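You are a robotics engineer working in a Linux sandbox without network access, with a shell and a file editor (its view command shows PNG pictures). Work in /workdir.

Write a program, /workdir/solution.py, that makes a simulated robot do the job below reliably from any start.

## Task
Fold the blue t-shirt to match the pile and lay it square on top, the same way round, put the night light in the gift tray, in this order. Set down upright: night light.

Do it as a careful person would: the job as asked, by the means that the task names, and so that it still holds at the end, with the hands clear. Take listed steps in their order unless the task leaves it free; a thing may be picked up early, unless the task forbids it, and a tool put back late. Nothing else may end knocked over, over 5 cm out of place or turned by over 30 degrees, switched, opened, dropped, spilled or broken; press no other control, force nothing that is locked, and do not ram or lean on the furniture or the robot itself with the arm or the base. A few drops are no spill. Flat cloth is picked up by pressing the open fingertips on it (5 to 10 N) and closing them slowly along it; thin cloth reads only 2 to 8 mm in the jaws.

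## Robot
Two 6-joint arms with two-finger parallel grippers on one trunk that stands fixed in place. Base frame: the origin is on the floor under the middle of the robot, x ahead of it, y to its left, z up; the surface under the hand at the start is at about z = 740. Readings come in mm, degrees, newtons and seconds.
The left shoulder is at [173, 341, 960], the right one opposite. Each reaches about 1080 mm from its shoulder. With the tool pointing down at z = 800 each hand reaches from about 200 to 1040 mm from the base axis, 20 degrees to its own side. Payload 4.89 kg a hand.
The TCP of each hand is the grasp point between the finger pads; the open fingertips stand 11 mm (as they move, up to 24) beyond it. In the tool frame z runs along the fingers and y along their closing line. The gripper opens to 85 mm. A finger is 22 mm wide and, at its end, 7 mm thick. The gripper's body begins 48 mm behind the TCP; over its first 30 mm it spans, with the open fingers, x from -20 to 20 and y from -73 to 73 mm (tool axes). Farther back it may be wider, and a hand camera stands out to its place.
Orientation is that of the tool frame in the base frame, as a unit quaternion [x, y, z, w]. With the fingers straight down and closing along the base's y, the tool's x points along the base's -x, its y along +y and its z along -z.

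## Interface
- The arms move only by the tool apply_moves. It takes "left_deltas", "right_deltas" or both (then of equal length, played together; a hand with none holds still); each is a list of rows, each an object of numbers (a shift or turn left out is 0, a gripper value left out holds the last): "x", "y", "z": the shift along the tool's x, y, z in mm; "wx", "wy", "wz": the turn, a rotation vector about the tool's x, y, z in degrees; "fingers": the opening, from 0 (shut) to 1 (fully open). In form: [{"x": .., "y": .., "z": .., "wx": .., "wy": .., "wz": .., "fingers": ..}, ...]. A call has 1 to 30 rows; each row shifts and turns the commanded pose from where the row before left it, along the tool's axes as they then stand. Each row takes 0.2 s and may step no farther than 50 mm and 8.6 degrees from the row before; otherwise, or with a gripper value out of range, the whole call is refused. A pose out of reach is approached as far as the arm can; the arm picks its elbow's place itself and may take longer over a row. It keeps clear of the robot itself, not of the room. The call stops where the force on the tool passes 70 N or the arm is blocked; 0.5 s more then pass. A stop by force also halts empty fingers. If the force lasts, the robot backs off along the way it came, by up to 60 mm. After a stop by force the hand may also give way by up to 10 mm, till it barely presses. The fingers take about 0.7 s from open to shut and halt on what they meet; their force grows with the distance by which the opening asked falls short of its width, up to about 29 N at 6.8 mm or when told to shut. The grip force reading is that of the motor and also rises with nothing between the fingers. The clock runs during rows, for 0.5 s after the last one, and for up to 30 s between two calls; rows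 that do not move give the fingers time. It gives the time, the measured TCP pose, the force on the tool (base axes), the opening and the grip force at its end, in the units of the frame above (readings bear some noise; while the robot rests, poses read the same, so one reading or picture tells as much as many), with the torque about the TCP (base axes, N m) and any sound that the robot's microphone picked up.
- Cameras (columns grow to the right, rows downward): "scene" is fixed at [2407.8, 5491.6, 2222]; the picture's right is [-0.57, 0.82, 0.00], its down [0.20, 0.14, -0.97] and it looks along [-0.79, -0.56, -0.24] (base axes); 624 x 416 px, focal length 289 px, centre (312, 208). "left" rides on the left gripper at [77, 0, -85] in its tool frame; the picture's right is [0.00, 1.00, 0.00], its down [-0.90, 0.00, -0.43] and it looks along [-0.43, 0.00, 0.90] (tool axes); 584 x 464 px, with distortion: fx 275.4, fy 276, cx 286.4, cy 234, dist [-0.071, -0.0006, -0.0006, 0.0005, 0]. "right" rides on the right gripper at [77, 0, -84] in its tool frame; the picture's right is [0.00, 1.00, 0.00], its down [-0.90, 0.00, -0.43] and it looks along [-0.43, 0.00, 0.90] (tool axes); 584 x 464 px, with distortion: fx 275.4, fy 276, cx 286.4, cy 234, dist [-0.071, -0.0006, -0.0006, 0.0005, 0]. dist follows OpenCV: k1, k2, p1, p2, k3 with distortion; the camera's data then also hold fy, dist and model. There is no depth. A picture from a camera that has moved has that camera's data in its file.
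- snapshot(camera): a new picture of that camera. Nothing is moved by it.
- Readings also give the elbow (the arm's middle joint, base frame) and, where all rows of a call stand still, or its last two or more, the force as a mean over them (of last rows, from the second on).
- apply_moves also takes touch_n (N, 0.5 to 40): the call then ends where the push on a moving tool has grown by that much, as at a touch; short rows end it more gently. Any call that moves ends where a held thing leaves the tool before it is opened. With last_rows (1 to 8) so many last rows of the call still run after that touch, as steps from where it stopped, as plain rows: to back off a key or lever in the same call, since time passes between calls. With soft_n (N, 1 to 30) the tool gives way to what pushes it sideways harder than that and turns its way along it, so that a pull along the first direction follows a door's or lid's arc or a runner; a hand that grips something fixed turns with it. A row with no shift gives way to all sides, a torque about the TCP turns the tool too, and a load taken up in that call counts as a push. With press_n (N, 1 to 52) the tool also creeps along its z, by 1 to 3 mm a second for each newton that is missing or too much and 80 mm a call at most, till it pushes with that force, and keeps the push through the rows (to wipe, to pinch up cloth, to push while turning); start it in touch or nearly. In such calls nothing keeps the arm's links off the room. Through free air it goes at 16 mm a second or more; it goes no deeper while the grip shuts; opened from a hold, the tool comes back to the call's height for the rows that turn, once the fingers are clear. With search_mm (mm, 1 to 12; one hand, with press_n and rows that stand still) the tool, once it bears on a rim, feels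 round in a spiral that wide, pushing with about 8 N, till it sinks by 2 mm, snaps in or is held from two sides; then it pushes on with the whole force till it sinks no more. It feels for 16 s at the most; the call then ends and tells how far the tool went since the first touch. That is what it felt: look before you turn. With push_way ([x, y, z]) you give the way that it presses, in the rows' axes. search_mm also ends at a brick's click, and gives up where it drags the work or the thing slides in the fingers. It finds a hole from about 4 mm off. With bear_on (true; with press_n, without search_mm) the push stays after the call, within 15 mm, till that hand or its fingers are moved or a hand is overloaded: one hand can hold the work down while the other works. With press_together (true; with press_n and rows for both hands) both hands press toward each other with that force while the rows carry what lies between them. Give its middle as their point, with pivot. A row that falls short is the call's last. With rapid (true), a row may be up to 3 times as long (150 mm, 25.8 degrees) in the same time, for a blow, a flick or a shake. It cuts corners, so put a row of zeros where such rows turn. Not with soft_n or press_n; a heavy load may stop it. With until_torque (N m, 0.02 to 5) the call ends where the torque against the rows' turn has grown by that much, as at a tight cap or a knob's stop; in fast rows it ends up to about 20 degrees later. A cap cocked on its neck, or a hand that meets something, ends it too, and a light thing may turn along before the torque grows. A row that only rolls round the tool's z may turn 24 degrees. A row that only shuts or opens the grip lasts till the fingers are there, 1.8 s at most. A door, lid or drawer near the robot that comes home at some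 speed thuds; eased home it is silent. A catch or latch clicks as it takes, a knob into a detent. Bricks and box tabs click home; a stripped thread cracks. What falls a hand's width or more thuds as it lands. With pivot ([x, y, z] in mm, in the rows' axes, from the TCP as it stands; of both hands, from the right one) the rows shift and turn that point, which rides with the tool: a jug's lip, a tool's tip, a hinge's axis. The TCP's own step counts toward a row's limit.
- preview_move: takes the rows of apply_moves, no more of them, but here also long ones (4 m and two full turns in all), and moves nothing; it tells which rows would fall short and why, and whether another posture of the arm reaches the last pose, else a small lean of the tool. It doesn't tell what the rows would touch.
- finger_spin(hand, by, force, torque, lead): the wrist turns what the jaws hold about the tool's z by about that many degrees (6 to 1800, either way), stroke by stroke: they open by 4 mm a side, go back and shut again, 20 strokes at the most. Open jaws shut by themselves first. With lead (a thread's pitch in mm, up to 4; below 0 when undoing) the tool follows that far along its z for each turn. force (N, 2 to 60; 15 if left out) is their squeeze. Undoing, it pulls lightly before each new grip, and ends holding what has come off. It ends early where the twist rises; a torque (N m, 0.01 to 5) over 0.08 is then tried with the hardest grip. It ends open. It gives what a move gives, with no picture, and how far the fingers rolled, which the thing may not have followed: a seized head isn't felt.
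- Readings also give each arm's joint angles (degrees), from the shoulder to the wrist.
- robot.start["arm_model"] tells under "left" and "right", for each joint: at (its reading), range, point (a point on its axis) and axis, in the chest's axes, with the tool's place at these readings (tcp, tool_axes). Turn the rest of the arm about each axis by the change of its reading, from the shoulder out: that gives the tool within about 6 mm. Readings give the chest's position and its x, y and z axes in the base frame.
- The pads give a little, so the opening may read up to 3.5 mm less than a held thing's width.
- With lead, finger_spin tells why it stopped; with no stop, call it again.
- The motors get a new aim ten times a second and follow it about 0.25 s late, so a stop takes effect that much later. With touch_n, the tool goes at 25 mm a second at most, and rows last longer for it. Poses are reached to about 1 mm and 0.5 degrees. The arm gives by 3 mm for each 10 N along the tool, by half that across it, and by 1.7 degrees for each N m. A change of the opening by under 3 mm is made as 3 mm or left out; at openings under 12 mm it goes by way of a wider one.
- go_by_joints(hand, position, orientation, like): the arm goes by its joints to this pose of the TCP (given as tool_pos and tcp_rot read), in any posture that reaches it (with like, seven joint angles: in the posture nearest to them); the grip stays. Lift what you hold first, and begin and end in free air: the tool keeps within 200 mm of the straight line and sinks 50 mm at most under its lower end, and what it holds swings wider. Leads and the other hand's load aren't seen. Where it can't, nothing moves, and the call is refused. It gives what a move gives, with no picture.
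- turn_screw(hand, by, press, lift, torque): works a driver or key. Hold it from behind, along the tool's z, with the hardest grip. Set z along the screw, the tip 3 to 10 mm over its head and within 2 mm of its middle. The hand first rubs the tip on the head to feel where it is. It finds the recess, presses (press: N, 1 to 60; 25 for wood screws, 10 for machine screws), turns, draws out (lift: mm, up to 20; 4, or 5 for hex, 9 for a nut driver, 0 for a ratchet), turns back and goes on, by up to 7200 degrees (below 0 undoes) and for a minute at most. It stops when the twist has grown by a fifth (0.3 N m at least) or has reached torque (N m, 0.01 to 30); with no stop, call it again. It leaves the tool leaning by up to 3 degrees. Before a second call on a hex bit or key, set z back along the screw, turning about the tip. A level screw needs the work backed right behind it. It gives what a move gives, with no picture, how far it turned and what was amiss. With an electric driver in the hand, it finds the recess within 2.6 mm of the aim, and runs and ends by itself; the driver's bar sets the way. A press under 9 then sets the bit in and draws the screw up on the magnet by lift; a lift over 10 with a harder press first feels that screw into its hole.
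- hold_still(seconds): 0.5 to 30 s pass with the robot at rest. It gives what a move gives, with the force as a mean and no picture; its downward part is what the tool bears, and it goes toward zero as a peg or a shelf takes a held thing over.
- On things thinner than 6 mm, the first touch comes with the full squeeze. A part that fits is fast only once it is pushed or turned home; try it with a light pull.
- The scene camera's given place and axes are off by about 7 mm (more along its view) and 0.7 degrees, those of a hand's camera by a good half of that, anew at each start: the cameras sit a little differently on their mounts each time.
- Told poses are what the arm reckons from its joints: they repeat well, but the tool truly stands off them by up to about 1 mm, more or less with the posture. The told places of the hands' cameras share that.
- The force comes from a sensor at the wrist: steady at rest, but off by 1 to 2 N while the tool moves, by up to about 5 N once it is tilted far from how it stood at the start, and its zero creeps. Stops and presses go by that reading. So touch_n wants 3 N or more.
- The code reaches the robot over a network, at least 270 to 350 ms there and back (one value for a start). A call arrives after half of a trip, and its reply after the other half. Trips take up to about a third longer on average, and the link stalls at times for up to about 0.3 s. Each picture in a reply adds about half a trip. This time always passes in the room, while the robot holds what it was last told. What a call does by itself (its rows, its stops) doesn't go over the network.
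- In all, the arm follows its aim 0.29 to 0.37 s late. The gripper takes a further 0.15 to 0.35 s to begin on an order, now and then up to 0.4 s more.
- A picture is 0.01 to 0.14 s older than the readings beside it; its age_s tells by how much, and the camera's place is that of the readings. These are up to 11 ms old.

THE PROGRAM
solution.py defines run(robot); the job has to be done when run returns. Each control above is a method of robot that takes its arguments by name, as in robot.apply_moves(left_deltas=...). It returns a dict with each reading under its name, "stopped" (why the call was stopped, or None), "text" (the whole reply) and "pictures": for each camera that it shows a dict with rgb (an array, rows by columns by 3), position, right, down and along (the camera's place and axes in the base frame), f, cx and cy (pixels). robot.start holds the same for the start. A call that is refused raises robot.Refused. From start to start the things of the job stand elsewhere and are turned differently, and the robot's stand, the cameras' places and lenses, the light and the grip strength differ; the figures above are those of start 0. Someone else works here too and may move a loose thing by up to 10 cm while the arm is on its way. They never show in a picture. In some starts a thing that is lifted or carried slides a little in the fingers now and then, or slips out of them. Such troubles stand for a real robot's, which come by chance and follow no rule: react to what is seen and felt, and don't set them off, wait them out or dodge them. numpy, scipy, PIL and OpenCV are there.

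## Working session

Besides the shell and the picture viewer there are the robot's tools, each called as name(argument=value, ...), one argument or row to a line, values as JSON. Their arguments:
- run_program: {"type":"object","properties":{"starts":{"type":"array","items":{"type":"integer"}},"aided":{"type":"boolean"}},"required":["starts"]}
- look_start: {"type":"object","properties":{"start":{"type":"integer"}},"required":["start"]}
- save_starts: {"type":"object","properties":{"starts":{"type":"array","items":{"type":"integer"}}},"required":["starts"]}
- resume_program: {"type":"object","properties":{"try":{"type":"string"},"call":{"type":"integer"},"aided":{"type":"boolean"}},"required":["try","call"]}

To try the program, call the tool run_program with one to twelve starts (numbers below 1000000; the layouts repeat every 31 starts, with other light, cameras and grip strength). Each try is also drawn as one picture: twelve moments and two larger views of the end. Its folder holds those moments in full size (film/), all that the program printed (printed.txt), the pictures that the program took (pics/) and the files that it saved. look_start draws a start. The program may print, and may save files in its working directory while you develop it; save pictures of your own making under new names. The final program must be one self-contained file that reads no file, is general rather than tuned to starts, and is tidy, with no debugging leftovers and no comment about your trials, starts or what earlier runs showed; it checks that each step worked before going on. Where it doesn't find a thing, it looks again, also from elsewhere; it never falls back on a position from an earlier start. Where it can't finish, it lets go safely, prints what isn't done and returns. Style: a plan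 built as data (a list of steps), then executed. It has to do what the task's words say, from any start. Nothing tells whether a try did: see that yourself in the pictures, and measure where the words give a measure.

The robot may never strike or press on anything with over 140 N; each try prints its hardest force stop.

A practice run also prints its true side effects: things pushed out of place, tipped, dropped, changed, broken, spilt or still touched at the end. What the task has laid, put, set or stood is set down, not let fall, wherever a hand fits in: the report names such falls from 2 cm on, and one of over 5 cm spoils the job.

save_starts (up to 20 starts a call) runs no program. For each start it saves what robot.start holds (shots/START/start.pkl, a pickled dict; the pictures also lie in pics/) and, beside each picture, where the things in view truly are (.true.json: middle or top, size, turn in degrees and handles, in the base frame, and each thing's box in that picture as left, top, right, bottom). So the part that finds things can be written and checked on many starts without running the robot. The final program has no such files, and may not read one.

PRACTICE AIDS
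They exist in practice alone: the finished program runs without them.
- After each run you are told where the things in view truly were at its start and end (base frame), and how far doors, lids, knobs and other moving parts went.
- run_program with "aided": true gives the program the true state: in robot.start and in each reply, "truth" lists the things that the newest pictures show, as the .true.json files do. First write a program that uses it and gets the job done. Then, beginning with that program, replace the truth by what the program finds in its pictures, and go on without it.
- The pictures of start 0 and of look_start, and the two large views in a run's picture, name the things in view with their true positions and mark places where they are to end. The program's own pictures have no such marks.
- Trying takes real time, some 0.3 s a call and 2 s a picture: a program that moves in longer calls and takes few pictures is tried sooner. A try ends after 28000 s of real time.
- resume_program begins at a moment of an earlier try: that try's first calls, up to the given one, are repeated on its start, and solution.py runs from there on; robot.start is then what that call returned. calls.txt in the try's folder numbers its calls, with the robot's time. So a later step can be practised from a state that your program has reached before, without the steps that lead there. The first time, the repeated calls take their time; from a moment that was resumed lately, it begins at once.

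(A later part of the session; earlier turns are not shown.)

```bash
cd /workdir; ls; wc -l src/*.py; cat src/d_cloth.py
```

```text
__pycache__
build.sh
dry.py
dry2.py
e1.py
e2.py
e3.py
e4.py
e5.py
e6.py
e7.py
ed.py
ends.py
ev.py
fin.py
fin2.py
final.sh
grips.sh
last.sh
lastpics.py
lib.py
lt.sh
mont.py
off.py
offl.py
pick.py
pics
runs
seq.py
shots
show.py
solution.py
src
start0
t1.py
t10.py
t11.py
t12.py
t2.py
t3.py
t4.py
t5.py
t6.py
t7.py
t8.py
t9.py
tab.py
tmp
tr.sh
v11.sh
viz.py
x1.py
x10.py
x11.py
x12.py
x2.py
x3.py
x4.py
x5.py
x6.py
x7.py
x8.py
x9.py
zoom.py
  293 src/a_base.py
  232 src/b_vision.py
  163 src/c_job.py
  354 src/d_cloth.py
   44 src/dev.py
  338 src/e_light.py
    3 src/t_survey.py
 1427 total


# ---------------------------------------------------------------- the shirt

SIDE_BITE, HEM_BITE, PACK_BITE = 28.0, 22.0, 38.0       # how far inside an edge the inner fingertip presses
PACK_THICKNESS = 8.5            # of the folded shirt under a fingertip
NECK_X = 860.0                  # the shirt is drawn this near before it is halved
HEM_CREASE, SHOULDER_CREASE = -2.0, 3.0     # where the ends of a side's crease are aimed, from the pile's edge
HEM_HOLD = 78.0                 # from the middle of the hem to where it is held
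FOLD_ROUNDING = 18.0            # the length of cloth that a fold's rounding takes up
INSET = 48.0                    # from the collar end to where the folded shirt is held by its sides
LAY_ASIDE = 4.0                 # the shirt settles this far to the right of the hands' middle
GROWTH = 8.0                    # the least by which a shirt raises the pile's top
HOVER, LOW_HOVER = 110.0, 50.0  # the heights from which a hand checks its edge, at first and after a miss
NEAT = 25.0                     # how far size and edges may differ from the pile's


@dataclass
class Hold:
    """Where a hand pinches an edge: the inner fingertip's spot, a bite inward from the edge."""
    spot: np.ndarray
    inward: np.ndarray
    bite: float
    grip: Rotation


def edge_hold(hand, edge, inward, bite):
    """The hold on a point of an edge, leaning only so that both fingertips still touch."""
    yaw = wrap(heading(inward) + 90, 180) if abs(inward[1]) > 0.7 else wrap(heading(inward), 180) - 90 * SIDE[hand]
    return Hold(edge + inward * bite, inward, bite, within_reach(hand, edge, pointing_down(yaw), yaw))


def edge_offset(view, spot, outward):
    """How far outside a spot the cloth ends."""
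    steps = np.arange(-30.0, 90.0)
    blue = view.sample(blueness(view.rgb), at_height(spot, TABLE + 4) + steps[None, :, None] * outward)[0] > 1
    return steps[np.argmin(blue)]


def pinching_pose(hold, gap, thickness):
    """The pose in which the inner fingertip stands on cloth of a thickness and the outer one on the table."""
    lean = np.degrees(np.arcsin(thickness / (max(gap, 13.0) + FINGER)))
    return hold.spot - hold.inward * max(gap, 3.0) / 2, leaned(hold.grip, lean, heading(hold.inward))


def sweep_up(job, holds, thickness, force, hover):
    """One pinch: the inner fingertips stay on their spots, the outer ones sweep the edge up against them."""
    arms = job.arms
    opening = min(hold.bite for hold in holds.values()) + 12
    gaps = [*np.linspace(opening, 13.6, int(opening / 6.5)), 0.0]
    poses = {hand: [pinching_pose(hold, gap, thickness) for gap in gaps] for hand, hold in holds.items()}
    arms.move({hand: [(own[0][0] + UP * hover, own[0][1])] for hand, own in poses.items()}, opening=opening)
    errors = {hand: edge_offset(job.photo(hand), hold.spot, -hold.inward) - hold.bite for hand, hold in holds.items()}
    trace_text(f"edge errors {list(errors.values())}")  #DEV
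    sizes = np.abs(list(errors.values()))
    if sizes.max() > 45 or (sizes > 12).sum() == 2:
        raise Trouble("the shirt is not where it was")
    shifts = {hand: -holds[hand].inward * (error if abs(error) > 9 else 0) for hand, error in errors.items()}
    arms.move({hand: [(own[0][0] + shifts[hand] + UP * 10, own[0][1])] for hand, own in poses.items()})
    arms.press({hand: [{}] * 10 for hand in holds}, force)
    arms.press({hand: [{**row_between(start, end), "fingers": float(gap / JAWS)}
                       for start, end, gap in zip(own, own[1:], gaps[1:])] + [{}] * 4
                for hand, own in poses.items()}, force)
    arms.squeeze(holds, (11, 7.5, 4, 0) if thickness else (7, 0))
    arms.holding |= {hand for hand in holds if arms.width(hand) > EMPTY}


def pinch(job, holds, thickness=0.0, force=7.0):
    """Pinches cloth with both hands. A hand that misses tries again while the other keeps its hold."""
    arms = job.arms
    arms.rise(HANDS, TABLE + 130)
    arms.park()
    for hover in (HOVER, LOW_HOVER, LOW_HOVER):
        sweep_up(job, holds, thickness, force, hover)
        holds = {hand: hold for hand, hold in holds.items() if hand not in arms.holding}
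        if not holds:
            return
        trace_text(f"MISSED {list(holds)}")  #DEV
        arms.rise(holds, TABLE + 40)
    raise Trouble("a hand pinched no cloth")


def arc(start, end, rise):
    """Points on a flattened half circle, low enough to leave the cloth under it slack."""
    turns = np.linspace(0, np.pi, 13)[1:, None]
    return start + (end - start) * (1 - np.cos(turns)) / 2 + UP * np.sin(turns) * rise * apart(start, end) / 2


def swing(job, ways):
    """Carries the pinched edge along ways. If one hand loses it, the other lays it back where it was."""
    arms = job.arms
    starts = {hand: arms.pose(hand) for hand in HANDS}
    try:
        arms.move(ways, step=40)
    except Slip:
        done = np.argmin([np.linalg.norm(tip - arms.pose("left")[0]) for tip, _ in ways["left"]])
        arms.move({hand: [(tip + UP * (8 if hand in arms.holding else 40), rotation)
                          for tip, rotation in [*ways[hand][:done][::-1], starts[hand]]] for hand in HANDS}, step=40)
        raise


def release(job, strokes, opening=21.0):
    """Opens the fingers, strokes the edge out ({hand: shift}) and rises."""
    arms = job.arms
    arms.set_jaws(HANDS, opening)
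    arms.shift(strokes)
    arms.shift(dict.fromkeys(HANDS, UP * 100))
    arms.park()


def fold_side(job, side):
    """Folds one side in, sleeve and all, to the pile's width."""
    shirt = job.shirt
    shirt.frame = fit_outline(shirt, shirt_outline(job))
    trace_text(f"{shirt.frame}")  #DEV
    frame, far = shirt.frame, "left" if side > 0 else "right"
    inward = -side * frame.v
    sleeve, side_seam = shirt.sleeve_tip - [4, 4], (20, shirt.half_width)
    holds = {hand: edge_hold(hand, frame.point(u, side * v), inward, SIDE_BITE)
             for hand, (u, v) in ((far, sleeve), (OTHER[far], side_seam))}
    for _ in range(5):
        if gap_between_arms({hand: (hold.spot + UP * HOVER, hold.grip) for hand, hold in holds.items()}) < 50:
            holds[far].grip = leaned(holds[far].grip, 5, frame.heading)
    pinch(job, holds)
    ways = {}
    for hand, crease, height, lean in ((far, SHOULDER_CREASE, 20, 0), (OTHER[far], HEM_CREASE, 15, 30)):
        hold = holds[hand]
        u, v = frame.local(hold.spot)
        points = arc(hold.spot + UP * 6, frame.point(u, side * (job.pile.width + 2 * crease) - v, height), 0.75)
        ways[hand] = [(tip, leaned(hold.grip, lean * share, heading(-inward)))
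                      for tip, share in zip(points, np.linspace(0, 1, len(points)))]
    swing(job, ways)
    release(job, dict.fromkeys(HANDS, inward * 18 + UP * 8))


def check_side(job, side):
    shirt = job.shirt
    points = shirt.frame.local(shirt_outline(job))
    trace_text(f"side at {[round(border(points, 1, side, u - 20, u + 20)) for u in (30, 130, 230, 330, 420)]}")  #DEV
    trace_truth(job)  #DEV
    if side * border(points, 1, side, 30, 250) > shirt.half_width - 20:
        raise Trouble("the side lies open still")
    if np.max(side * points[:, 1]) > job.pile.width / 2 + NEAT:
        job.flaws.append("a side of the shirt is not folded in straight")


def fold_in_half(job):
    """Draws the shirt near by its hem and lays the hem up to the shoulders."""
    shirt = job.shirt
    strip = measure_box(job, "shirt", shirt.middle, FLAT_AREAS, 620, shirt.frame.heading)
    shirt.frame = frame = Frame(at_height(strip.frame.point(-strip.length / 2, 0), TABLE), strip.frame.heading)
    holds = {hand: edge_hold(hand, frame.point(0, SIDE[hand] * HEM_HOLD), frame.u, HEM_BITE) for hand in HANDS}
    pinch(job, holds)
    pull = max(frame.point(strip.length, 0)[0] - NECK_X, 0)
    span = 2 * (strip.length - job.pile.length - HEM_BITE) - FOLD_ROUNDING
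    points = [frame.point(HEM_BITE, 0, 12), frame.point(HEM_BITE - pull, 0, 12)]
    points += list(arc(points[-1], frame.point(HEM_BITE - pull + span, 0, 24), 0.68))

    def ways(points, aside):
        return {hand: [(point + frame.v * (SIDE[hand] * (HEM_HOLD + 3) + aside), holds[hand].grip) for point in points]
                for hand in HANDS}

    swing(job, ways(points[:8], 0))
    views = {hand: job.photo(hand) for hand in HANDS}
    neck = strip.length - pull
    edges = [np.median([edge_offset(views[hand], frame.point(neck - back, SIDE[hand] * 90), SIDE[hand] * frame.v)
                        for back in (45, 60, 75)]) for hand in HANDS]
    aside = np.clip((edges[0] - edges[1]) / 2, -25, 25)
    trace_text(f"shoulder edges {edges}")  #DEV
    swing(job, ways(points[8:], aside))
    release(job, dict.fromkeys(HANDS, frame.u * 18 + UP * 8))
    middle = frame.point(neck - job.pile.length / 2, aside, PACK_LEVEL - TABLE)
    job.pack = Box(Frame(middle, frame.heading), job.pile.length, strip.width)


def measure_pack(job):
    """The box round the halved shirt, heading for its collar."""
    job.pack = measure_box(job, "folded shirt", job.pack.frame.origin, FOLDED_AREAS, 380, job.pack.frame.heading)
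    trace_truth(job)  #DEV
    return job.pack


def check_size(job):
    pack = measure_pack(job)
    if max(abs(pack.length - job.pile.length), abs(pack.width - job.pile.width)) > NEAT:
        job.flaws.append(f"the folded shirt measures {pack.length:.0f} x {pack.width:.0f} mm, "
                         f"those on the pile {job.pile.length:.0f} x {job.pile.width:.0f} mm")


def turn_left_to_do(job):
    """The shirt lies on its face, and turns over as it is laid: its collar has to point the other way first."""
    return wrap(180 - job.pack.frame.heading)


def turn_pack(job):
    """Spins the folded shirt on the table under the lightly pressing, open fingers."""
    arms, frame = job.arms, measure_pack(job).frame
    hand = nearer_hand(frame.origin)
    turn = turn_left_to_do(job)
    grip = pointing_down(-turn / 2)
    arms.park([OTHER[hand]])
    arms.move({hand: [(at_height(frame.origin, TABLE + up), grip) for up in (130, 4)]}, opening=JAWS)
    arms.press({hand: [{}] * 12}, 7)
    count = int(np.ceil(abs(turn) / 10))
    frame.heading += turn
    arms.press({hand: [{"wz": float(-turn / count)}] * count}, 7)
    arms.rise([hand], TABLE + 130)


def check_turn(job):
    measure_pack(job)
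    if abs(turn_left_to_do(job)) > 15:
        raise Trouble("the folded shirt has not turned round")


def side_grip(hand, lean, roll, inward=None):
    """Fingers that lean toward the other hand and roll with the shirt's edge as it turns over (0 to 180)."""
    inward = -SIDE[hand] * (75 + roll / 6) if inward is None else inward
    return leaned(pointing_down(inward - 90 + SIDE[hand] * roll), lean, inward)


def reaching_pose(hand, tip, roll):
    """A side grip at a place: flatter, more along the arm and at last short of it, as the reach demands."""
    for short in np.arange(0.0, 150.0, 2.0):
        place = tip - toward(0) * short
        for inward in np.linspace(-SIDE[hand] * (75 + roll / 6), heading(place - SHOULDER[hand]), 9):
            lean, needed = least_lean(hand, place, pointing_down(0), inward)
            if needed <= EASY_STRETCH:
                break
        if needed <= FULL_STRETCH - 3:
            break
    trace_text(f"{hand} short {short} inward {inward:.0f} lean {lean}") if lean > 40 else None  #DEV
    lean = max(lean, 40)
    return place + UP * (lean - 40) / 4, side_grip(hand, lean, roll, inward)


def hanging_ways(frame, stations, half_span):
    """The hands' poses at stations (along, up, roll) over a frame."""
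    return {hand: [reaching_pose(hand, frame.point(along, SIDE[hand] * half_span, up), roll)
                   for along, up, roll in stations] for hand in HANDS}


def pile_has_moved(job):
    """Looks down past the hanging shirt at the collar end of the pile, and follows it if it lies elsewhere."""
    pile = job.pile
    found = patches([job.photo(nearer_hand(pile.frame.origin))], blueness, pile.frame.origin[2] - 14, (10e3, np.inf))
    patch = nearest(found, pile.frame.origin, 300)
    if not patch:
        return False
    points = pile.frame.local(patch.outline)
    points = points[np.abs(points[:, 1]) < pile.width]
    end = points[:, 0].max(initial=-pile.length)
    try:
        left, right = (border(points, 1, side, end - 75, end - 45) for side in (1, -1))
    except Trouble:
        return False
    shift = end - 4 - pile.length / 2, (left + right) / 2
    trace_text(f"pile again {np.array(shift)} width {left - right:.0f}")  #DEV
    if abs(left - right - pile.width) > 15 or not 10 < np.hypot(*shift) < 130:
        return False
    pile.frame.origin = pile.frame.point(*shift)
    return True


def lay_on_pile(job):
    """Hangs the shirt from both shoulders, all layers in the fingers, and lays it over the pile, fold first."""
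    arms = job.arms
    pile = measure_pile(job, job.pile.frame.origin)
    if pile.frame.origin[2] > job.pile.frame.origin[2] + GROWTH:
        return
    job.pile, pack = pile, measure_pack(job)
    along = pack.length / 2 - INSET
    holds = {}
    for hand in HANDS:
        edge = pack.frame.point(along, border(pack.outline, 1, -SIDE[hand], along - 25, along + 5))
        inward = toward(-SIDE[hand] * 75)
        spot = at_height(edge, TABLE) + inward * PACK_BITE - toward(0) * 5
        holds[hand] = Hold(spot, inward, PACK_BITE, side_grip(hand, 0, 0))
    pinch(job, holds, PACK_THICKNESS, force=8)
    trace_log(job, "pinch")  #DEV
    left, right = (holds[hand].spot for hand in HANDS)
    line, half_span = Frame((left + right) / 2, heading(left - right) - 90), apart(left, right) / 2
    hang = pack.length - INSET
    clear = job.pile.frame.origin[2] - TABLE + hang + 45
    arms.move(hanging_ways(line, [(15, 60, 30)], half_span + 4), step=35)
    trace_log(job, "raised")  #DEV
    arms.move(hanging_ways(line, [(60, 130, 60), (120, hang + 15, 90), (120, clear, 90)], half_span + 7), step=35)
    trace_log(job, "free")  #DEV
    half_span = draw_taut(job)
    trace_log(job, "taut")  #DEV
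    start, end = -pack.length / 2 - 13, along - 5
    stations = [(start, hang + 45, 90), (start, hang, 90), (start + 25, hang - 22, 100), (start + 55, hang - 48, 110),
                ((start + end) / 2 + 35, hang / 2 - 10, 135), (end - 4, 34, 180)]
    for _ in range(3):
        line = Frame(job.pile.frame.point(0, LAY_ASIDE), job.pile.frame.heading)
        arms.move(hanging_ways(line, stations[:1], half_span), step=35)
        if not pile_has_moved(job):
            break
    trace_log(job, "over")  #DEV
    arms.move(hanging_ways(line, stations[1:], half_span), step=25)
    trace_log(job, "low")  #DEV
    arms.move(hanging_ways(line, [(end, 21, 180)], draw_taut(job)), step=25)
    trace_log(job, "down")  #DEV
    release(job, {hand: job.pile.frame.v * SIDE[hand] * 35 for hand in HANDS}, opening=18)


def draw_taut(job):
    """Moves the hands apart till the cloth between them pulls. Gives half their distance then."""
    arms = job.arms
    line = arms.pose("left")[0] - arms.pose("right")[0]
    arms.shift({hand: unit(line) * SIDE[hand] * 20 for hand in HANDS}, step=1.5, touch_n=3)
    trace_text(f'taut {np.linalg.norm(line):.0f} {apart(arms.pose("left")[0], arms.pose("right")[0]):.0f}')  #DEV
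    return apart(arms.pose("left")[0], arms.pose("right")[0]) / 2 - 1


def check_laid(job):
    before = job.pile.frame.origin
    top = pile_top(job, before + UP * 16)[0]
    trace_text(f"pile grown by {top - before[2]}")  #DEV
    if top < before[2] + GROWTH:
        raise Trouble("the pile has not grown")


def smooth(job):
    """Strokes the laid shirt out to both sides, as near the shoulders as both hands reach, and pats its fold flat."""
    arms, frame = job.arms, job.pile.frame
    for half_span in (53, 60, 67):
        ways = hanging_ways(frame, [(job.pile.length / 2 - 42, 18, 180)], half_span)
        along = min(frame.local(way[0][0])[0] for way in ways.values())
        if along > 40:
            break
    if along > -50:
        arms.move(hanging_ways(frame, [(along, 110, 180), (along, 26, 180)], half_span), opening=0)
        arms.bear_down(4.5)
        arms.shift({hand: frame.v * SIDE[hand] * 19 for hand in HANDS}, step=5)
        arms.rise(HANDS, frame.origin[2] + 100)
    hand, grip = nearer_hand(frame.origin), pointing_down(frame.heading)
    arms.park([OTHER[hand]])
    for across in (-38, 38):
        arms.move({hand: [(frame.point(-65, across, up), grip) for up in (70, 22)]}, opening=70)
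        arms.move({hand: [(frame.point(-65, across, 4), grip)]}, step=2, touch_n=5)
        arms.rise([hand], frame.origin[2] + 70)


def check_pile(job):
    pile = job.pile
    patch, view = job.find("pile", blueness, pile.frame.origin + UP * 16, FOLDED_AREAS, 380)
    box = box_round(patch, pile.frame.heading)
    trace_text(f"on pile {pile.frame.local(box.frame.origin)} excess {box.length - pile.length:.0f} {box.width - pile.width:.0f} turn {box.frame.heading - pile.frame.heading:.1f}")  #DEV
    trace_truth(job)  #DEV
    if max(box.length - pile.length, box.width - pile.width) > NEAT:
        job.flaws.append("the shirt does not lie square on the pile")
    if collar_end(view, Box(Frame(box.frame.point(0, 0, 9), box.frame.heading), pile.length, pile.width)) < 0:
        job.flaws.append("the shirt's collar does not show where it should")
```

```bash
cd /workdir; cat t12.py; cat final.sh build.sh; cat src/c_job.py
```

```text
import json
exec(open('solution.py').read().replace("open('trace.txt','w')","open('tmp/drytrace.txt','w')"))
def pile_of(n):
    T=[]
    for c in ('left','right','scene'): T+=json.load(open(f'shots/{n}/pics/000_{c}.true.json'))['things']
    p=max([t for t in T if t['name']=='folded blue t-shirt'],key=lambda t:t['centre'][2])
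    return Frame(at_height(p['centre'],775)+np.array([-1,-2,0]),p['yaw']+90)
if __name__=='__main__':
  out=[]
  for n in range(31):
    F=pile_of(n); tip=F.point(69.5,LAY_ASIDE+81,21); q,R=reaching_pose('left',tip,180); z=R.apply(UP)
    out.append((apart(tip,SHOULDER['left']),n,F.origin[:2],round(F.heading),round(tip[0]-q[0]),round(np.degrees(np.arccos(-z[2]))),round(heading(z))))
  for o in sorted(out,key=lambda o:-o[0])[:14]: print('dist %.0f layout %d pile %s head %d short %d lean %d dir %d'%o)
cd /workdir; cat src/a_base.py src/b_vision.py src/c_job.py src/d_cloth.py src/e_light.py | grep -v '#DEV' > solution.py; python3 -m py_compile solution.py; awk 'length>120{print FILENAME": "FNR" too long"}' solution.py; python3 -m pyflakes solution.py 2>/dev/null; wc -l solution.py
cd /workdir; cat src/a_base.py src/b_vision.py src/c_job.py src/d_cloth.py src/e_light.py src/dev.py $1 > solution.py; python3 -m py_compile solution.py


# ---------------------------------------------------------------- looking

TABLE = 740.0
CLOTH_LEVEL, PACK_LEVEL = TABLE + 3, TABLE + 14
FLAT_AREAS, FOLDED_AREAS = (70e3, 300e3), (25e3, 70e3)
SURVEYS = [(560.0, 240.0, 1180.0), (640.0, 380.0, 1150.0), (480.0, 160.0, 1220.0)]


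@dataclass
class Shirt:
    """The shirt before it is halved. Its frame has the origin in the middle of the hem and heads for the collar."""
    frame: Frame
    length: float
    half_width: float
    sleeve_tip: np.ndarray
    open_outline: np.ndarray    # in its frame

    @property
    def middle(self):
        return self.frame.point(self.length / 2, 0, CLOTH_LEVEL - TABLE)


class Job:
    """What is known of the table, and the means to look at it."""

    def __init__(self, robot):
        self.robot = robot
        self.arms = Arms(robot)
        self.mounts = {hand: np.zeros(6) for hand in HANDS}
        self.shirt = self.pile = self.pack = self.tray = None
        self.light = None       # the middle of the night light's dome
        self.fallen = None      # the heading from its foot to its dome, while it lies on its side
        self.flaws = []

    def photo(self, hand):
        return View(hand, self.robot.snapshot(camera=hand)["pictures"][hand], self.mounts[hand])

    def overviews(self):
        """Pairs of pictures of the whole table, from one place after another."""
        for x, y, z in SURVEYS:
            self.arms.rise(HANDS, TABLE + 150)
            self.arms.move({hand: [(np.array([x, y * SIDE[hand], z]), pointing_down(0))] for hand in HANDS},
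                           opening=JAWS)
            yield [self.photo(hand) for hand in HANDS]

    def look(self, hand, target, distance, yaw=0.0, slant=0.0):
        """A picture of a place, from as nearly above it as the hand can get (at least slant from that)."""
        for slant in np.arange(slant, 55.0, 2.0):
            sight = leaned(pointing_down(0), slant, heading(target - SHOULDER[hand])).apply(UP)
            rotation = Rotation.align_vectors(sight, pointing_down(yaw).apply(CLEAR_SIGHT))[0] * pointing_down(yaw)
            tip = target - sight * distance - rotation.apply(CAMERA_ON_TOOL)
            if stretch(hand, tip, rotation.apply(UP)) < EASY_STRETCH - 10:
                break
        self.arms.rise(HANDS, TABLE + 130)
        self.arms.park([OTHER[hand]])
        self.arms.move({hand: [(tip, rotation)]}, opening=JAWS)
        return self.photo(hand)

    def find(self, what, colour, place, areas, distance, hand=None):
        """The whole patch of a thing near a place (whose z is its level), and the view that shows it."""
        hand = hand or nearer_hand(place)
        for farther, turn in ((1.0, 0), (1.15, 0), (1.3, 30), (1.3, -30)):
            view = self.look(hand, place, distance * farther, -SIDE[hand] * turn)
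            patch = nearest(patches([view], colour, place[2], areas), place, 200)
            if patch and patch.whole:
                return patch, view
            if patch:
                place = patch.middle
        raise Trouble(f"the {what} is not to be seen")


def nearer_hand(place):
    return "left" if place[1] > 0 else "right"


def survey(job):
    """Finds shirt and pile, and learns from several views of the flat shirt how the cameras sit."""
    for views in job.overviews():
        shirts = patches(views, blueness, CLOTH_LEVEL, FLAT_AREAS)
        piles = [patch for patch in patches(views, blueness, TABLE + 30, FOLDED_AREAS) if patch.whole]
        if shirts and piles:
            break
    else:
        raise Trouble("the shirt or its pile is not to be seen")
    middle = max(shirts, key=lambda patch: patch.area).middle
    pile = min(piles, key=lambda patch: apart(patch.middle, middle)).middle
    for hand in HANDS:
        views += [job.look(hand, middle, distance, -SIDE[hand] * yaw) for yaw, distance in ((70, 480), (150, 380))]
    seen = [(view, nearest(patches([view], blueness, CLOTH_LEVEL, FLAT_AREAS), middle, 200)) for view in views]
    mounts, agreeing = fit_mounts([edge_of(view, patch) for view, patch in seen if patch], CLOTH_LEVEL)
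    trace_text(f"mounts {mounts} agreeing {agreeing:.2f}")  #DEV
    if agreeing < 0.6:
        raise Trouble("the views of the shirt do not agree")
    job.mounts = mounts
    job.pile = measure_pile(job, pile)
    job.shirt = measure_open_shirt(job, middle)


def measure_open_shirt(job, place):
    patch, _ = job.find("shirt", blueness, place, FLAT_AREAS, 620)
    frame = Frame(at_height(patch.middle, TABLE), mirror_line(patch))
    points = frame.local(patch.outline)
    if points[np.argmax(points[:, 1]), 0] < 0:
        frame, points = Frame(frame.origin, frame.heading + 180), -points
    hem = border(points, 0, -1, -100, 100)
    left, right = (border(points, 1, side, hem + 30, hem + 200) for side in (1, -1))
    frame = Frame(frame.point(hem, (left + right) / 2), frame.heading)
    points = frame.local(patch.outline)
    trace_text(f"{frame} {points[:, 0].max()} {(left - right) / 2} {np.abs(points[np.argmax(np.abs(points[:, 1]))])}")  #DEV
    return Shirt(frame, points[:, 0].max(), (left - right) / 2, np.abs(points[np.argmax(np.abs(points[:, 1]))]), points)


def fit_outline(shirt, outline):
    """The frame in which most of an outline lies on that of the open shirt."""
    tree = cKDTree(shirt.open_outline)

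    def frame(guess):
        return Frame(shirt.frame.point(*guess[:2]), shirt.frame.heading + guess[2])

    def misfits(guess):
        return tree.query(frame(guess).local(outline[::4]))[0]

    best = min(((u, v, 0) for u in range(-120, 121, 10) for v in range(-120, 121, 10)),
               key=lambda guess: np.minimum(misfits(guess), 20).mean())
    for scale in (8, 2):
        best = minimize(lambda guess: np.minimum(misfits(guess), scale).mean(), best, method="Nelder-Mead",
                        options={"initial_simplex": best + np.diag([4, 4, 1, 0])[:, :3], "xatol": 0.05}).x
    return frame(best)


def shirt_outline(job):
    return job.find("shirt", blueness, job.shirt.middle, FLAT_AREAS, 620)[0].outline


def measure_box(job, what, place, areas, distance, rough_heading):
    patch, _ = job.find(what, blueness, place, areas, distance)
    box = tapered_box(patch, rough_heading)  #DEV
    trace_text(f"{what} {box.frame} {box.length:.0f} x {box.width:.0f} fill {patch.area / box.length / box.width:.2f}")  #DEV
    return tapered_box(patch, rough_heading)


def pile_box(patch, top, rough_heading):
    box = box_round(patch, rough_heading)
    return Box(Frame(at_height(box.frame.origin, top), box.frame.heading), box.length, box.width)


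def pile_top(job, place):
    """The level of the pile's top, the pile's patch, and the view of it from above."""
    hand = nearer_hand(place)
    aside = job.look(hand, place, 380, slant=30)
    patch, above = job.find("pile", blueness, place, FOLDED_AREAS, 380, hand)
    return level_of([aside, above], patch.middle, TABLE + np.arange(10.0, 130.0)), patch, above


def measure_pile(job, place):
    """The box round the pile, on the level of its top and heading for the collar."""
    top, patch, above = pile_top(job, place)
    patch = nearest(patches([above], blueness, top - 14, FOLDED_AREAS), patch.middle, 100) or patch
    box = max((pile_box(patch, top, rough) for rough in (0, 90)), key=lambda box: box.length)
    trace_text(f"pile {box}")  #DEV
    return pile_box(patch, top, box.frame.heading if collar_end(above, box) > 0 else wrap(box.frame.heading + 180))
```

```bash
cd /workdir; cat src/a_base.py; python3 t12.py
```

```text
"""Fold the t-shirt onto its pile, then stand the night light in the gift tray.

Lengths are in mm, angles in degrees, places in the base frame. A hand's place is that of its shut
fingertips. Everything is measured with the two hand cameras.
"""
from collections import Counter
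from contextlib import suppress
from dataclasses import dataclass

import cv2
import numpy as np
from scipy.optimize import least_squares, minimize
from scipy.spatial import cKDTree
from scipy.spatial.transform import Rotation

HANDS = ("left", "right")
SIDE = {"left": 1, "right": -1}
OTHER = {"left": "right", "right": "left"}
UP = np.array([0.0, 0.0, 1.0])


class Trouble(Exception):
    """A step did not go as it should."""


class Slip(Trouble):
    """A hand lost what it held."""


# ---------------------------------------------------------------- geometry

def unit(vector):
    return vector / np.linalg.norm(vector)


def heading(vector):
    return np.degrees(np.arctan2(vector[1], vector[0]))


def toward(angle):
    return np.array([np.cos(np.radians(angle)), np.sin(np.radians(angle)), 0.0])


def wrap(angle, period=360.0):
    return (angle + period / 2) % period - period / 2


def at_height(point, z):
    return np.array([point[0], point[1], z])


def apart(a, b):
    """Distance on the table."""
    return np.hypot(a[0] - b[0], a[1] - b[1])


def pointing_down(yaw):
    """Tool orientation with the fingers down, closing across the direction yaw."""
    return Rotation.from_euler("z", yaw, degrees=True) * Rotation.from_quat([0, 1, 0, 0])


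def leaned(rotation, lean, direction):
    """The orientation with the fingertips swung toward a direction."""
    return Rotation.from_rotvec(toward(direction - 90) * lean, degrees=True) * rotation


@dataclass
class Frame:
    """Axes on the table: u along the heading, v to its left."""
    origin: np.ndarray
    heading: float

    @property
    def u(self):
        return toward(self.heading)

    @property
    def v(self):
        return toward(self.heading + 90)

    def point(self, u, v, up=0.0):
        return self.origin + u * self.u + v * self.v + up * UP

    def local(self, points):
        offsets = np.asarray(points)[..., :2] - self.origin[:2]
        return np.stack([offsets @ self.u[:2], offsets @ self.v[:2]], axis=-1)


# ---------------------------------------------------------------- the arms

TIP = 23.0                      # from the TCP to the shut fingertips
FINGER = 7.0                    # a fingertip's thickness
JAWS, EMPTY = 85.0, 0.7         # the widest opening, and the most that shut jaws read with nothing in them
FIRM = 15.0                     # the force of a firm grip (N)
UPPER_ARM, FOREARM, WRIST_ASIDE, WRIST_LINK, WRIST_TO_TIP = 425.0, 392.0, 134.0, 100.0, 242.0 + TIP
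SHOULDER = {hand: np.array([60.0, 420.0 * SIDE[hand], 960.0]) for hand in HANDS}
EASY_STRETCH, FULL_STRETCH = 790.0, 813.0
LEANS = np.arange(0.0, 76.0)
PARKED = {hand: (np.array([480.0, 430.0 * SIDE[hand], 1020.0]), pointing_down(0)) for hand in HANDS}


def wrist(hand, tip, along):
    """The three wrist joints for a tool (or several) that points along the given way."""
    third = tip - along * WRIST_TO_TIP
    x, y = (third - SHOULDER[hand]).T[:2]
    bearing = np.arctan2(y, x) + SIDE[hand] * np.arcsin(WRIST_ASIDE / np.maximum(np.hypot(x, y), WRIST_ASIDE))
    ahead = np.stack([np.cos(bearing), np.sin(bearing), 0 * bearing], axis=-1)
    link = UP * np.sum(along * ahead, axis=-1, keepdims=True) - ahead * along[..., 2:]
    second = third - WRIST_LINK * link / np.linalg.norm(link, axis=-1, keepdims=True)
    return second + WRIST_ASIDE * SIDE[hand] * np.cross(UP, ahead), second, third


def stretch(hand, tip, along):
    """How far the arm has to stretch from its shoulder to its wrist."""
    return np.linalg.norm(wrist(hand, tip, along)[0] - SHOULDER[hand], axis=-1)


def least_lean(hand, tip, rotation, direction):
    """The least lean toward a direction that brings a place within easy reach, and the stretch then."""
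    swings = Rotation.from_rotvec(np.outer(LEANS, toward(direction - 90)), degrees=True)
    stretches = stretch(hand, tip, swings.apply(rotation.apply(UP)))
    best = np.argmin(np.maximum(stretches, EASY_STRETCH))
    return LEANS[best], stretches[best]


def within_reach(hand, tip, rotation, direction=None):
    direction = heading(tip - SHOULDER[hand]) if direction is None else direction
    return leaned(rotation, least_lean(hand, tip, rotation, direction)[0], direction)


def arm_balls(hand, tip, rotation):
    """Centres and radii of balls that cover arm, wrist, gripper and camera."""
    x, y, z = rotation.as_matrix().T
    first, second, third = wrist(hand, tip, z)
    span = np.linalg.norm(first - SHOULDER[hand])
    line = (first - SHOULDER[hand]) / span
    foot = min((span ** 2 + UPPER_ARM ** 2 - FOREARM ** 2) / (2 * span), UPPER_ARM)
    elbow = SHOULDER[hand] + line * foot + unit(UP - line * line[2]) * np.sqrt(UPPER_ARM ** 2 - foot ** 2)
    aside = (second - first) * 1.1
    parts = [(SHOULDER[hand] + aside, elbow + aside, 60), (elbow, first, 48),
             (first, second, 46), (second, third, 46), (third - 20 * z, tip - 110 * z, 46),
             (tip - 80 * z - 50 * y, tip - 80 * z + 50 * y, 24), (tip - 10 * z, tip - 60 * z, 26),
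             (tip - 115 * z, tip - 115 * z + 80 * x, 28)]
    return np.concatenate([np.linspace(a, b, 9) for a, b, _ in parts]), np.repeat([r for _, _, r in parts], 9)


def gap_between_arms(poses):
    (left, left_radii), (right, right_radii) = (arm_balls(hand, *poses[hand]) for hand in HANDS)
    return np.min(np.linalg.norm(left[:, None] - right, axis=2) - left_radii[:, None] - right_radii)


def blend(start, end, share):
    turn = (start[1].inv() * end[1]).as_rotvec()
    return start[0] + (end[0] - start[0]) * share, start[1] * Rotation.from_rotvec(turn * share)


def divide(start, end, step, turn):
    """Even steps that take the hands in end there together."""
    count = max(max(np.linalg.norm(end[hand][0] - start[hand][0]) / step,
                    np.degrees((start[hand][1].inv() * end[hand][1]).magnitude()) / turn) for hand in end)
    count = max(int(np.ceil(count - 1e-6)), 1)
    return [{hand: blend(start[hand], end[hand], (k + 1) / count) for hand in end} for k in range(count)]


def row_between(start, end):
    shift = end[0] - end[1].apply(UP * TIP) - start[0] + start[1].apply(UP * TIP)
    values = [*start[1].inv().apply(shift), *(start[1].inv() * end[1]).as_rotvec(degrees=True)]
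    return dict(zip(("x", "y", "z", "wx", "wy", "wz"), map(float, values)))


class Arms:
    """Moves the hands through fingertip poses, within reach and clear of each other."""

    def __init__(self, robot):
        self.robot = robot
        self.readings = dict(robot.start)
        self.pressed_in = dict.fromkeys(HANDS, 0.0)
        self.holding = set()

    def pose(self, hand):
        rotation = Rotation.from_quat(self.readings[hand + "_tcp_rot"])
        return np.array(self.readings[hand + "_tool_pos"]) + rotation.apply(UP * TIP), rotation

    def width(self, hand):
        return self.readings[hand + "_grip_width"]

    def play(self, rows, **options):
        """Plays rows ({hand: rows}); tells why they were stopped, if they were."""
        for first in range(0, len(next(iter(rows.values()))), 30):
            part = {hand + "_deltas": own[first:first + 30] for hand, own in rows.items()}
            try:
                reply = self.robot.apply_moves(**part, **options)
            except self.robot.Refused as refusal:
                raise Trouble(f"a move was refused: {refusal}") from refusal
            self.readings.update(reply)
            trace(self, rows, options)  #DEV
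            if reply["stopped"]:
                return reply["stopped"]
        return None

    def route(self, ways, step):
        """The rows for ways ({hand: poses}) and the poses in which they end."""
        poses = {hand: self.pose(hand) for hand in HANDS}
        poses = {hand: (tip - UP * self.pressed_in[hand], rotation) for hand, (tip, rotation) in poses.items()}
        aims, rows = dict(poses), {hand: [] for hand in ways}
        for goals in zip(*ways.values()):
            for aims in divide(aims, dict(zip(ways, goals)), step, 7.5):
                leaning = {hand: (tip, within_reach(hand, tip, rotation)) for hand, (tip, rotation) in aims.items()}
                for following in divide(poses, leaning, step + 1, 8.4):
                    for hand, (tip, rotation) in following.items():
                        if stretch(hand, tip, rotation.apply(UP)) > FULL_STRETCH:
                            raise Trouble(f"the way is out of the {hand} hand's reach")
                        rows[hand].append(row_between(poses[hand], (tip, rotation)))
                    before = gap_between_arms(poses)
                    poses.update(following)
                    if gap_between_arms(poses) < min(22, before):
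                        raise Trouble("the arms would meet")
        return rows, poses

    def move(self, ways, step=45.0, opening=None, **options):
        """Takes the hands along ways ({hand: poses}). With touch_n, tells whether a touch ended the move."""
        rows, ends = self.route(ways, step)
        for hand in ways:
            self.pressed_in[hand] = 0.0
            if opening is not None:
                rows[hand][0]["fingers"] = opening / JAWS
        stopped = self.play(rows, **options)
        slipped = bool(stopped) and "left the tool" in stopped
        lost = {hand for hand in self.holding if self.width(hand) < EMPTY or slipped and f"{hand} hand" in stopped}
        if lost:
            self.holding -= lost
            raise Slip(f"the {' and '.join(sorted(lost))} hand lost its hold")
        if slipped and not self.holding:
            return self.move({hand: way[-1:] for hand, way in ways.items()}, step, **options)
        if stopped and "touch_n" in options:
            return True
        if stopped:
            raise Trouble(stopped)
        if any(np.linalg.norm(self.pose(hand)[0] - ends[hand][0]) > 12 for hand in ways):
            raise Trouble("a hand fell short of its aim")
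        return False

    def shift(self, shifts, **options):
        """Moves the hands by {hand: shift}."""
        poses = {hand: self.pose(hand) for hand in shifts}
        return self.move({hand: [(tip + shifts[hand], rotation)] for hand, (tip, rotation) in poses.items()}, **options)

    def bear_down(self, force):
        """Lowers both hands in small steps till each bears on what is under it with that force."""
        def pushes():
            self.play({hand: [{}] * 2 for hand in HANDS})
            return np.array([self.readings[hand + "_ft_force"][2] for hand in HANDS])

        free, missing = pushes(), np.full(2, force)
        for _ in range(12):
            self.shift(dict(zip(HANDS, np.outer(missing, -UP) * 0.55)))
            missing = force - pushes() + free
            if np.abs(missing).max() < 0.8:
                return
        raise Trouble("the hands find nothing firm to bear on")

    def set_jaws(self, hands, opening):
        if opening > 0:
            self.holding -= set(hands)
        self.play({hand: [{"fingers": opening / JAWS}] for hand in hands})

    def squeeze(self, hands, openings):
        """Jaws that close on soft cloth may halt early. Eased and shut by short steps, they grip with full strength."""
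        for _ in range(3):
            hands = [hand for hand in hands if self.readings[hand + "_grip_force"] < FIRM]
            for opening in openings if hands else ():
                self.set_jaws(hands, opening)

    def press(self, rows, force):
        """Plays rows while the fingertips press on what is under them."""
        stopped = self.play(rows, press_n=force)
        self.pressed_in.update(dict.fromkeys(rows, 0.3 * force))
        if stopped:
            raise Trouble(stopped)

    def rise(self, hands, z):
        """Lifts the hands straight up to a height, unless they are higher."""
        poses = {hand: self.pose(hand) for hand in hands}
        low = {hand: [(at_height(tip, z), rotation)] for hand, (tip, rotation) in poses.items() if tip[2] < z - 5}
        if low:
            self.move(low)

    def park(self, hands=HANDS):
        away = {hand: [PARKED[hand]] for hand in hands
                if np.linalg.norm(self.pose(hand)[0] - PARKED[hand][0]) > 10}
        if away:
            self.move(away, opening=JAWS)

dist 1127 layout 27 pile [ 646. -577.] head -2 short 62 lean 61 dir -57
dist 1097 layout 12 pile [ 614. -568.] head 0 short 10 lean 61 dir -56
dist 1094 layout 1 pile [ 640. -541.] head -2 short 6 lean 61 dir -54
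dist 1064 layout 5 pile [ 668. -498.] head 5 short 0 lean 53 dir -65
dist 1044 layout 13 pile [ 638. -474.] head -4 short 0 lean 46 dir -78
dist 1042 layout 14 pile [ 638. -489.] head 3 short 0 lean 53 dir -85
dist 1023 layout 22 pile [ 635. -487.] head 12 short 0 lean 45 dir -92
dist 1014 layout 23 pile [ 648. -442.] head 2 short 0 lean 53 dir -98
dist 1013 layout 6 pile [ 566. -497.] head -1 short 0 lean 44 dir -99
dist 1012 layout 24 pile [ 688. -395.] head -1 short 0 lean 43 dir -90
dist 1002 layout 26 pile [ 580. -477.] head 1 short 0 lean 47 dir -105
dist 1000 layout 8 pile [ 641. -420.] head -2 short 0 lean 42 dir -98
dist 999 layout 29 pile [ 561. -492.] head 3 short 0 lean 42 dir -105
dist 998 layout 11 pile [ 583. -463.] head -2 short 0 lean 45 dir -105
```

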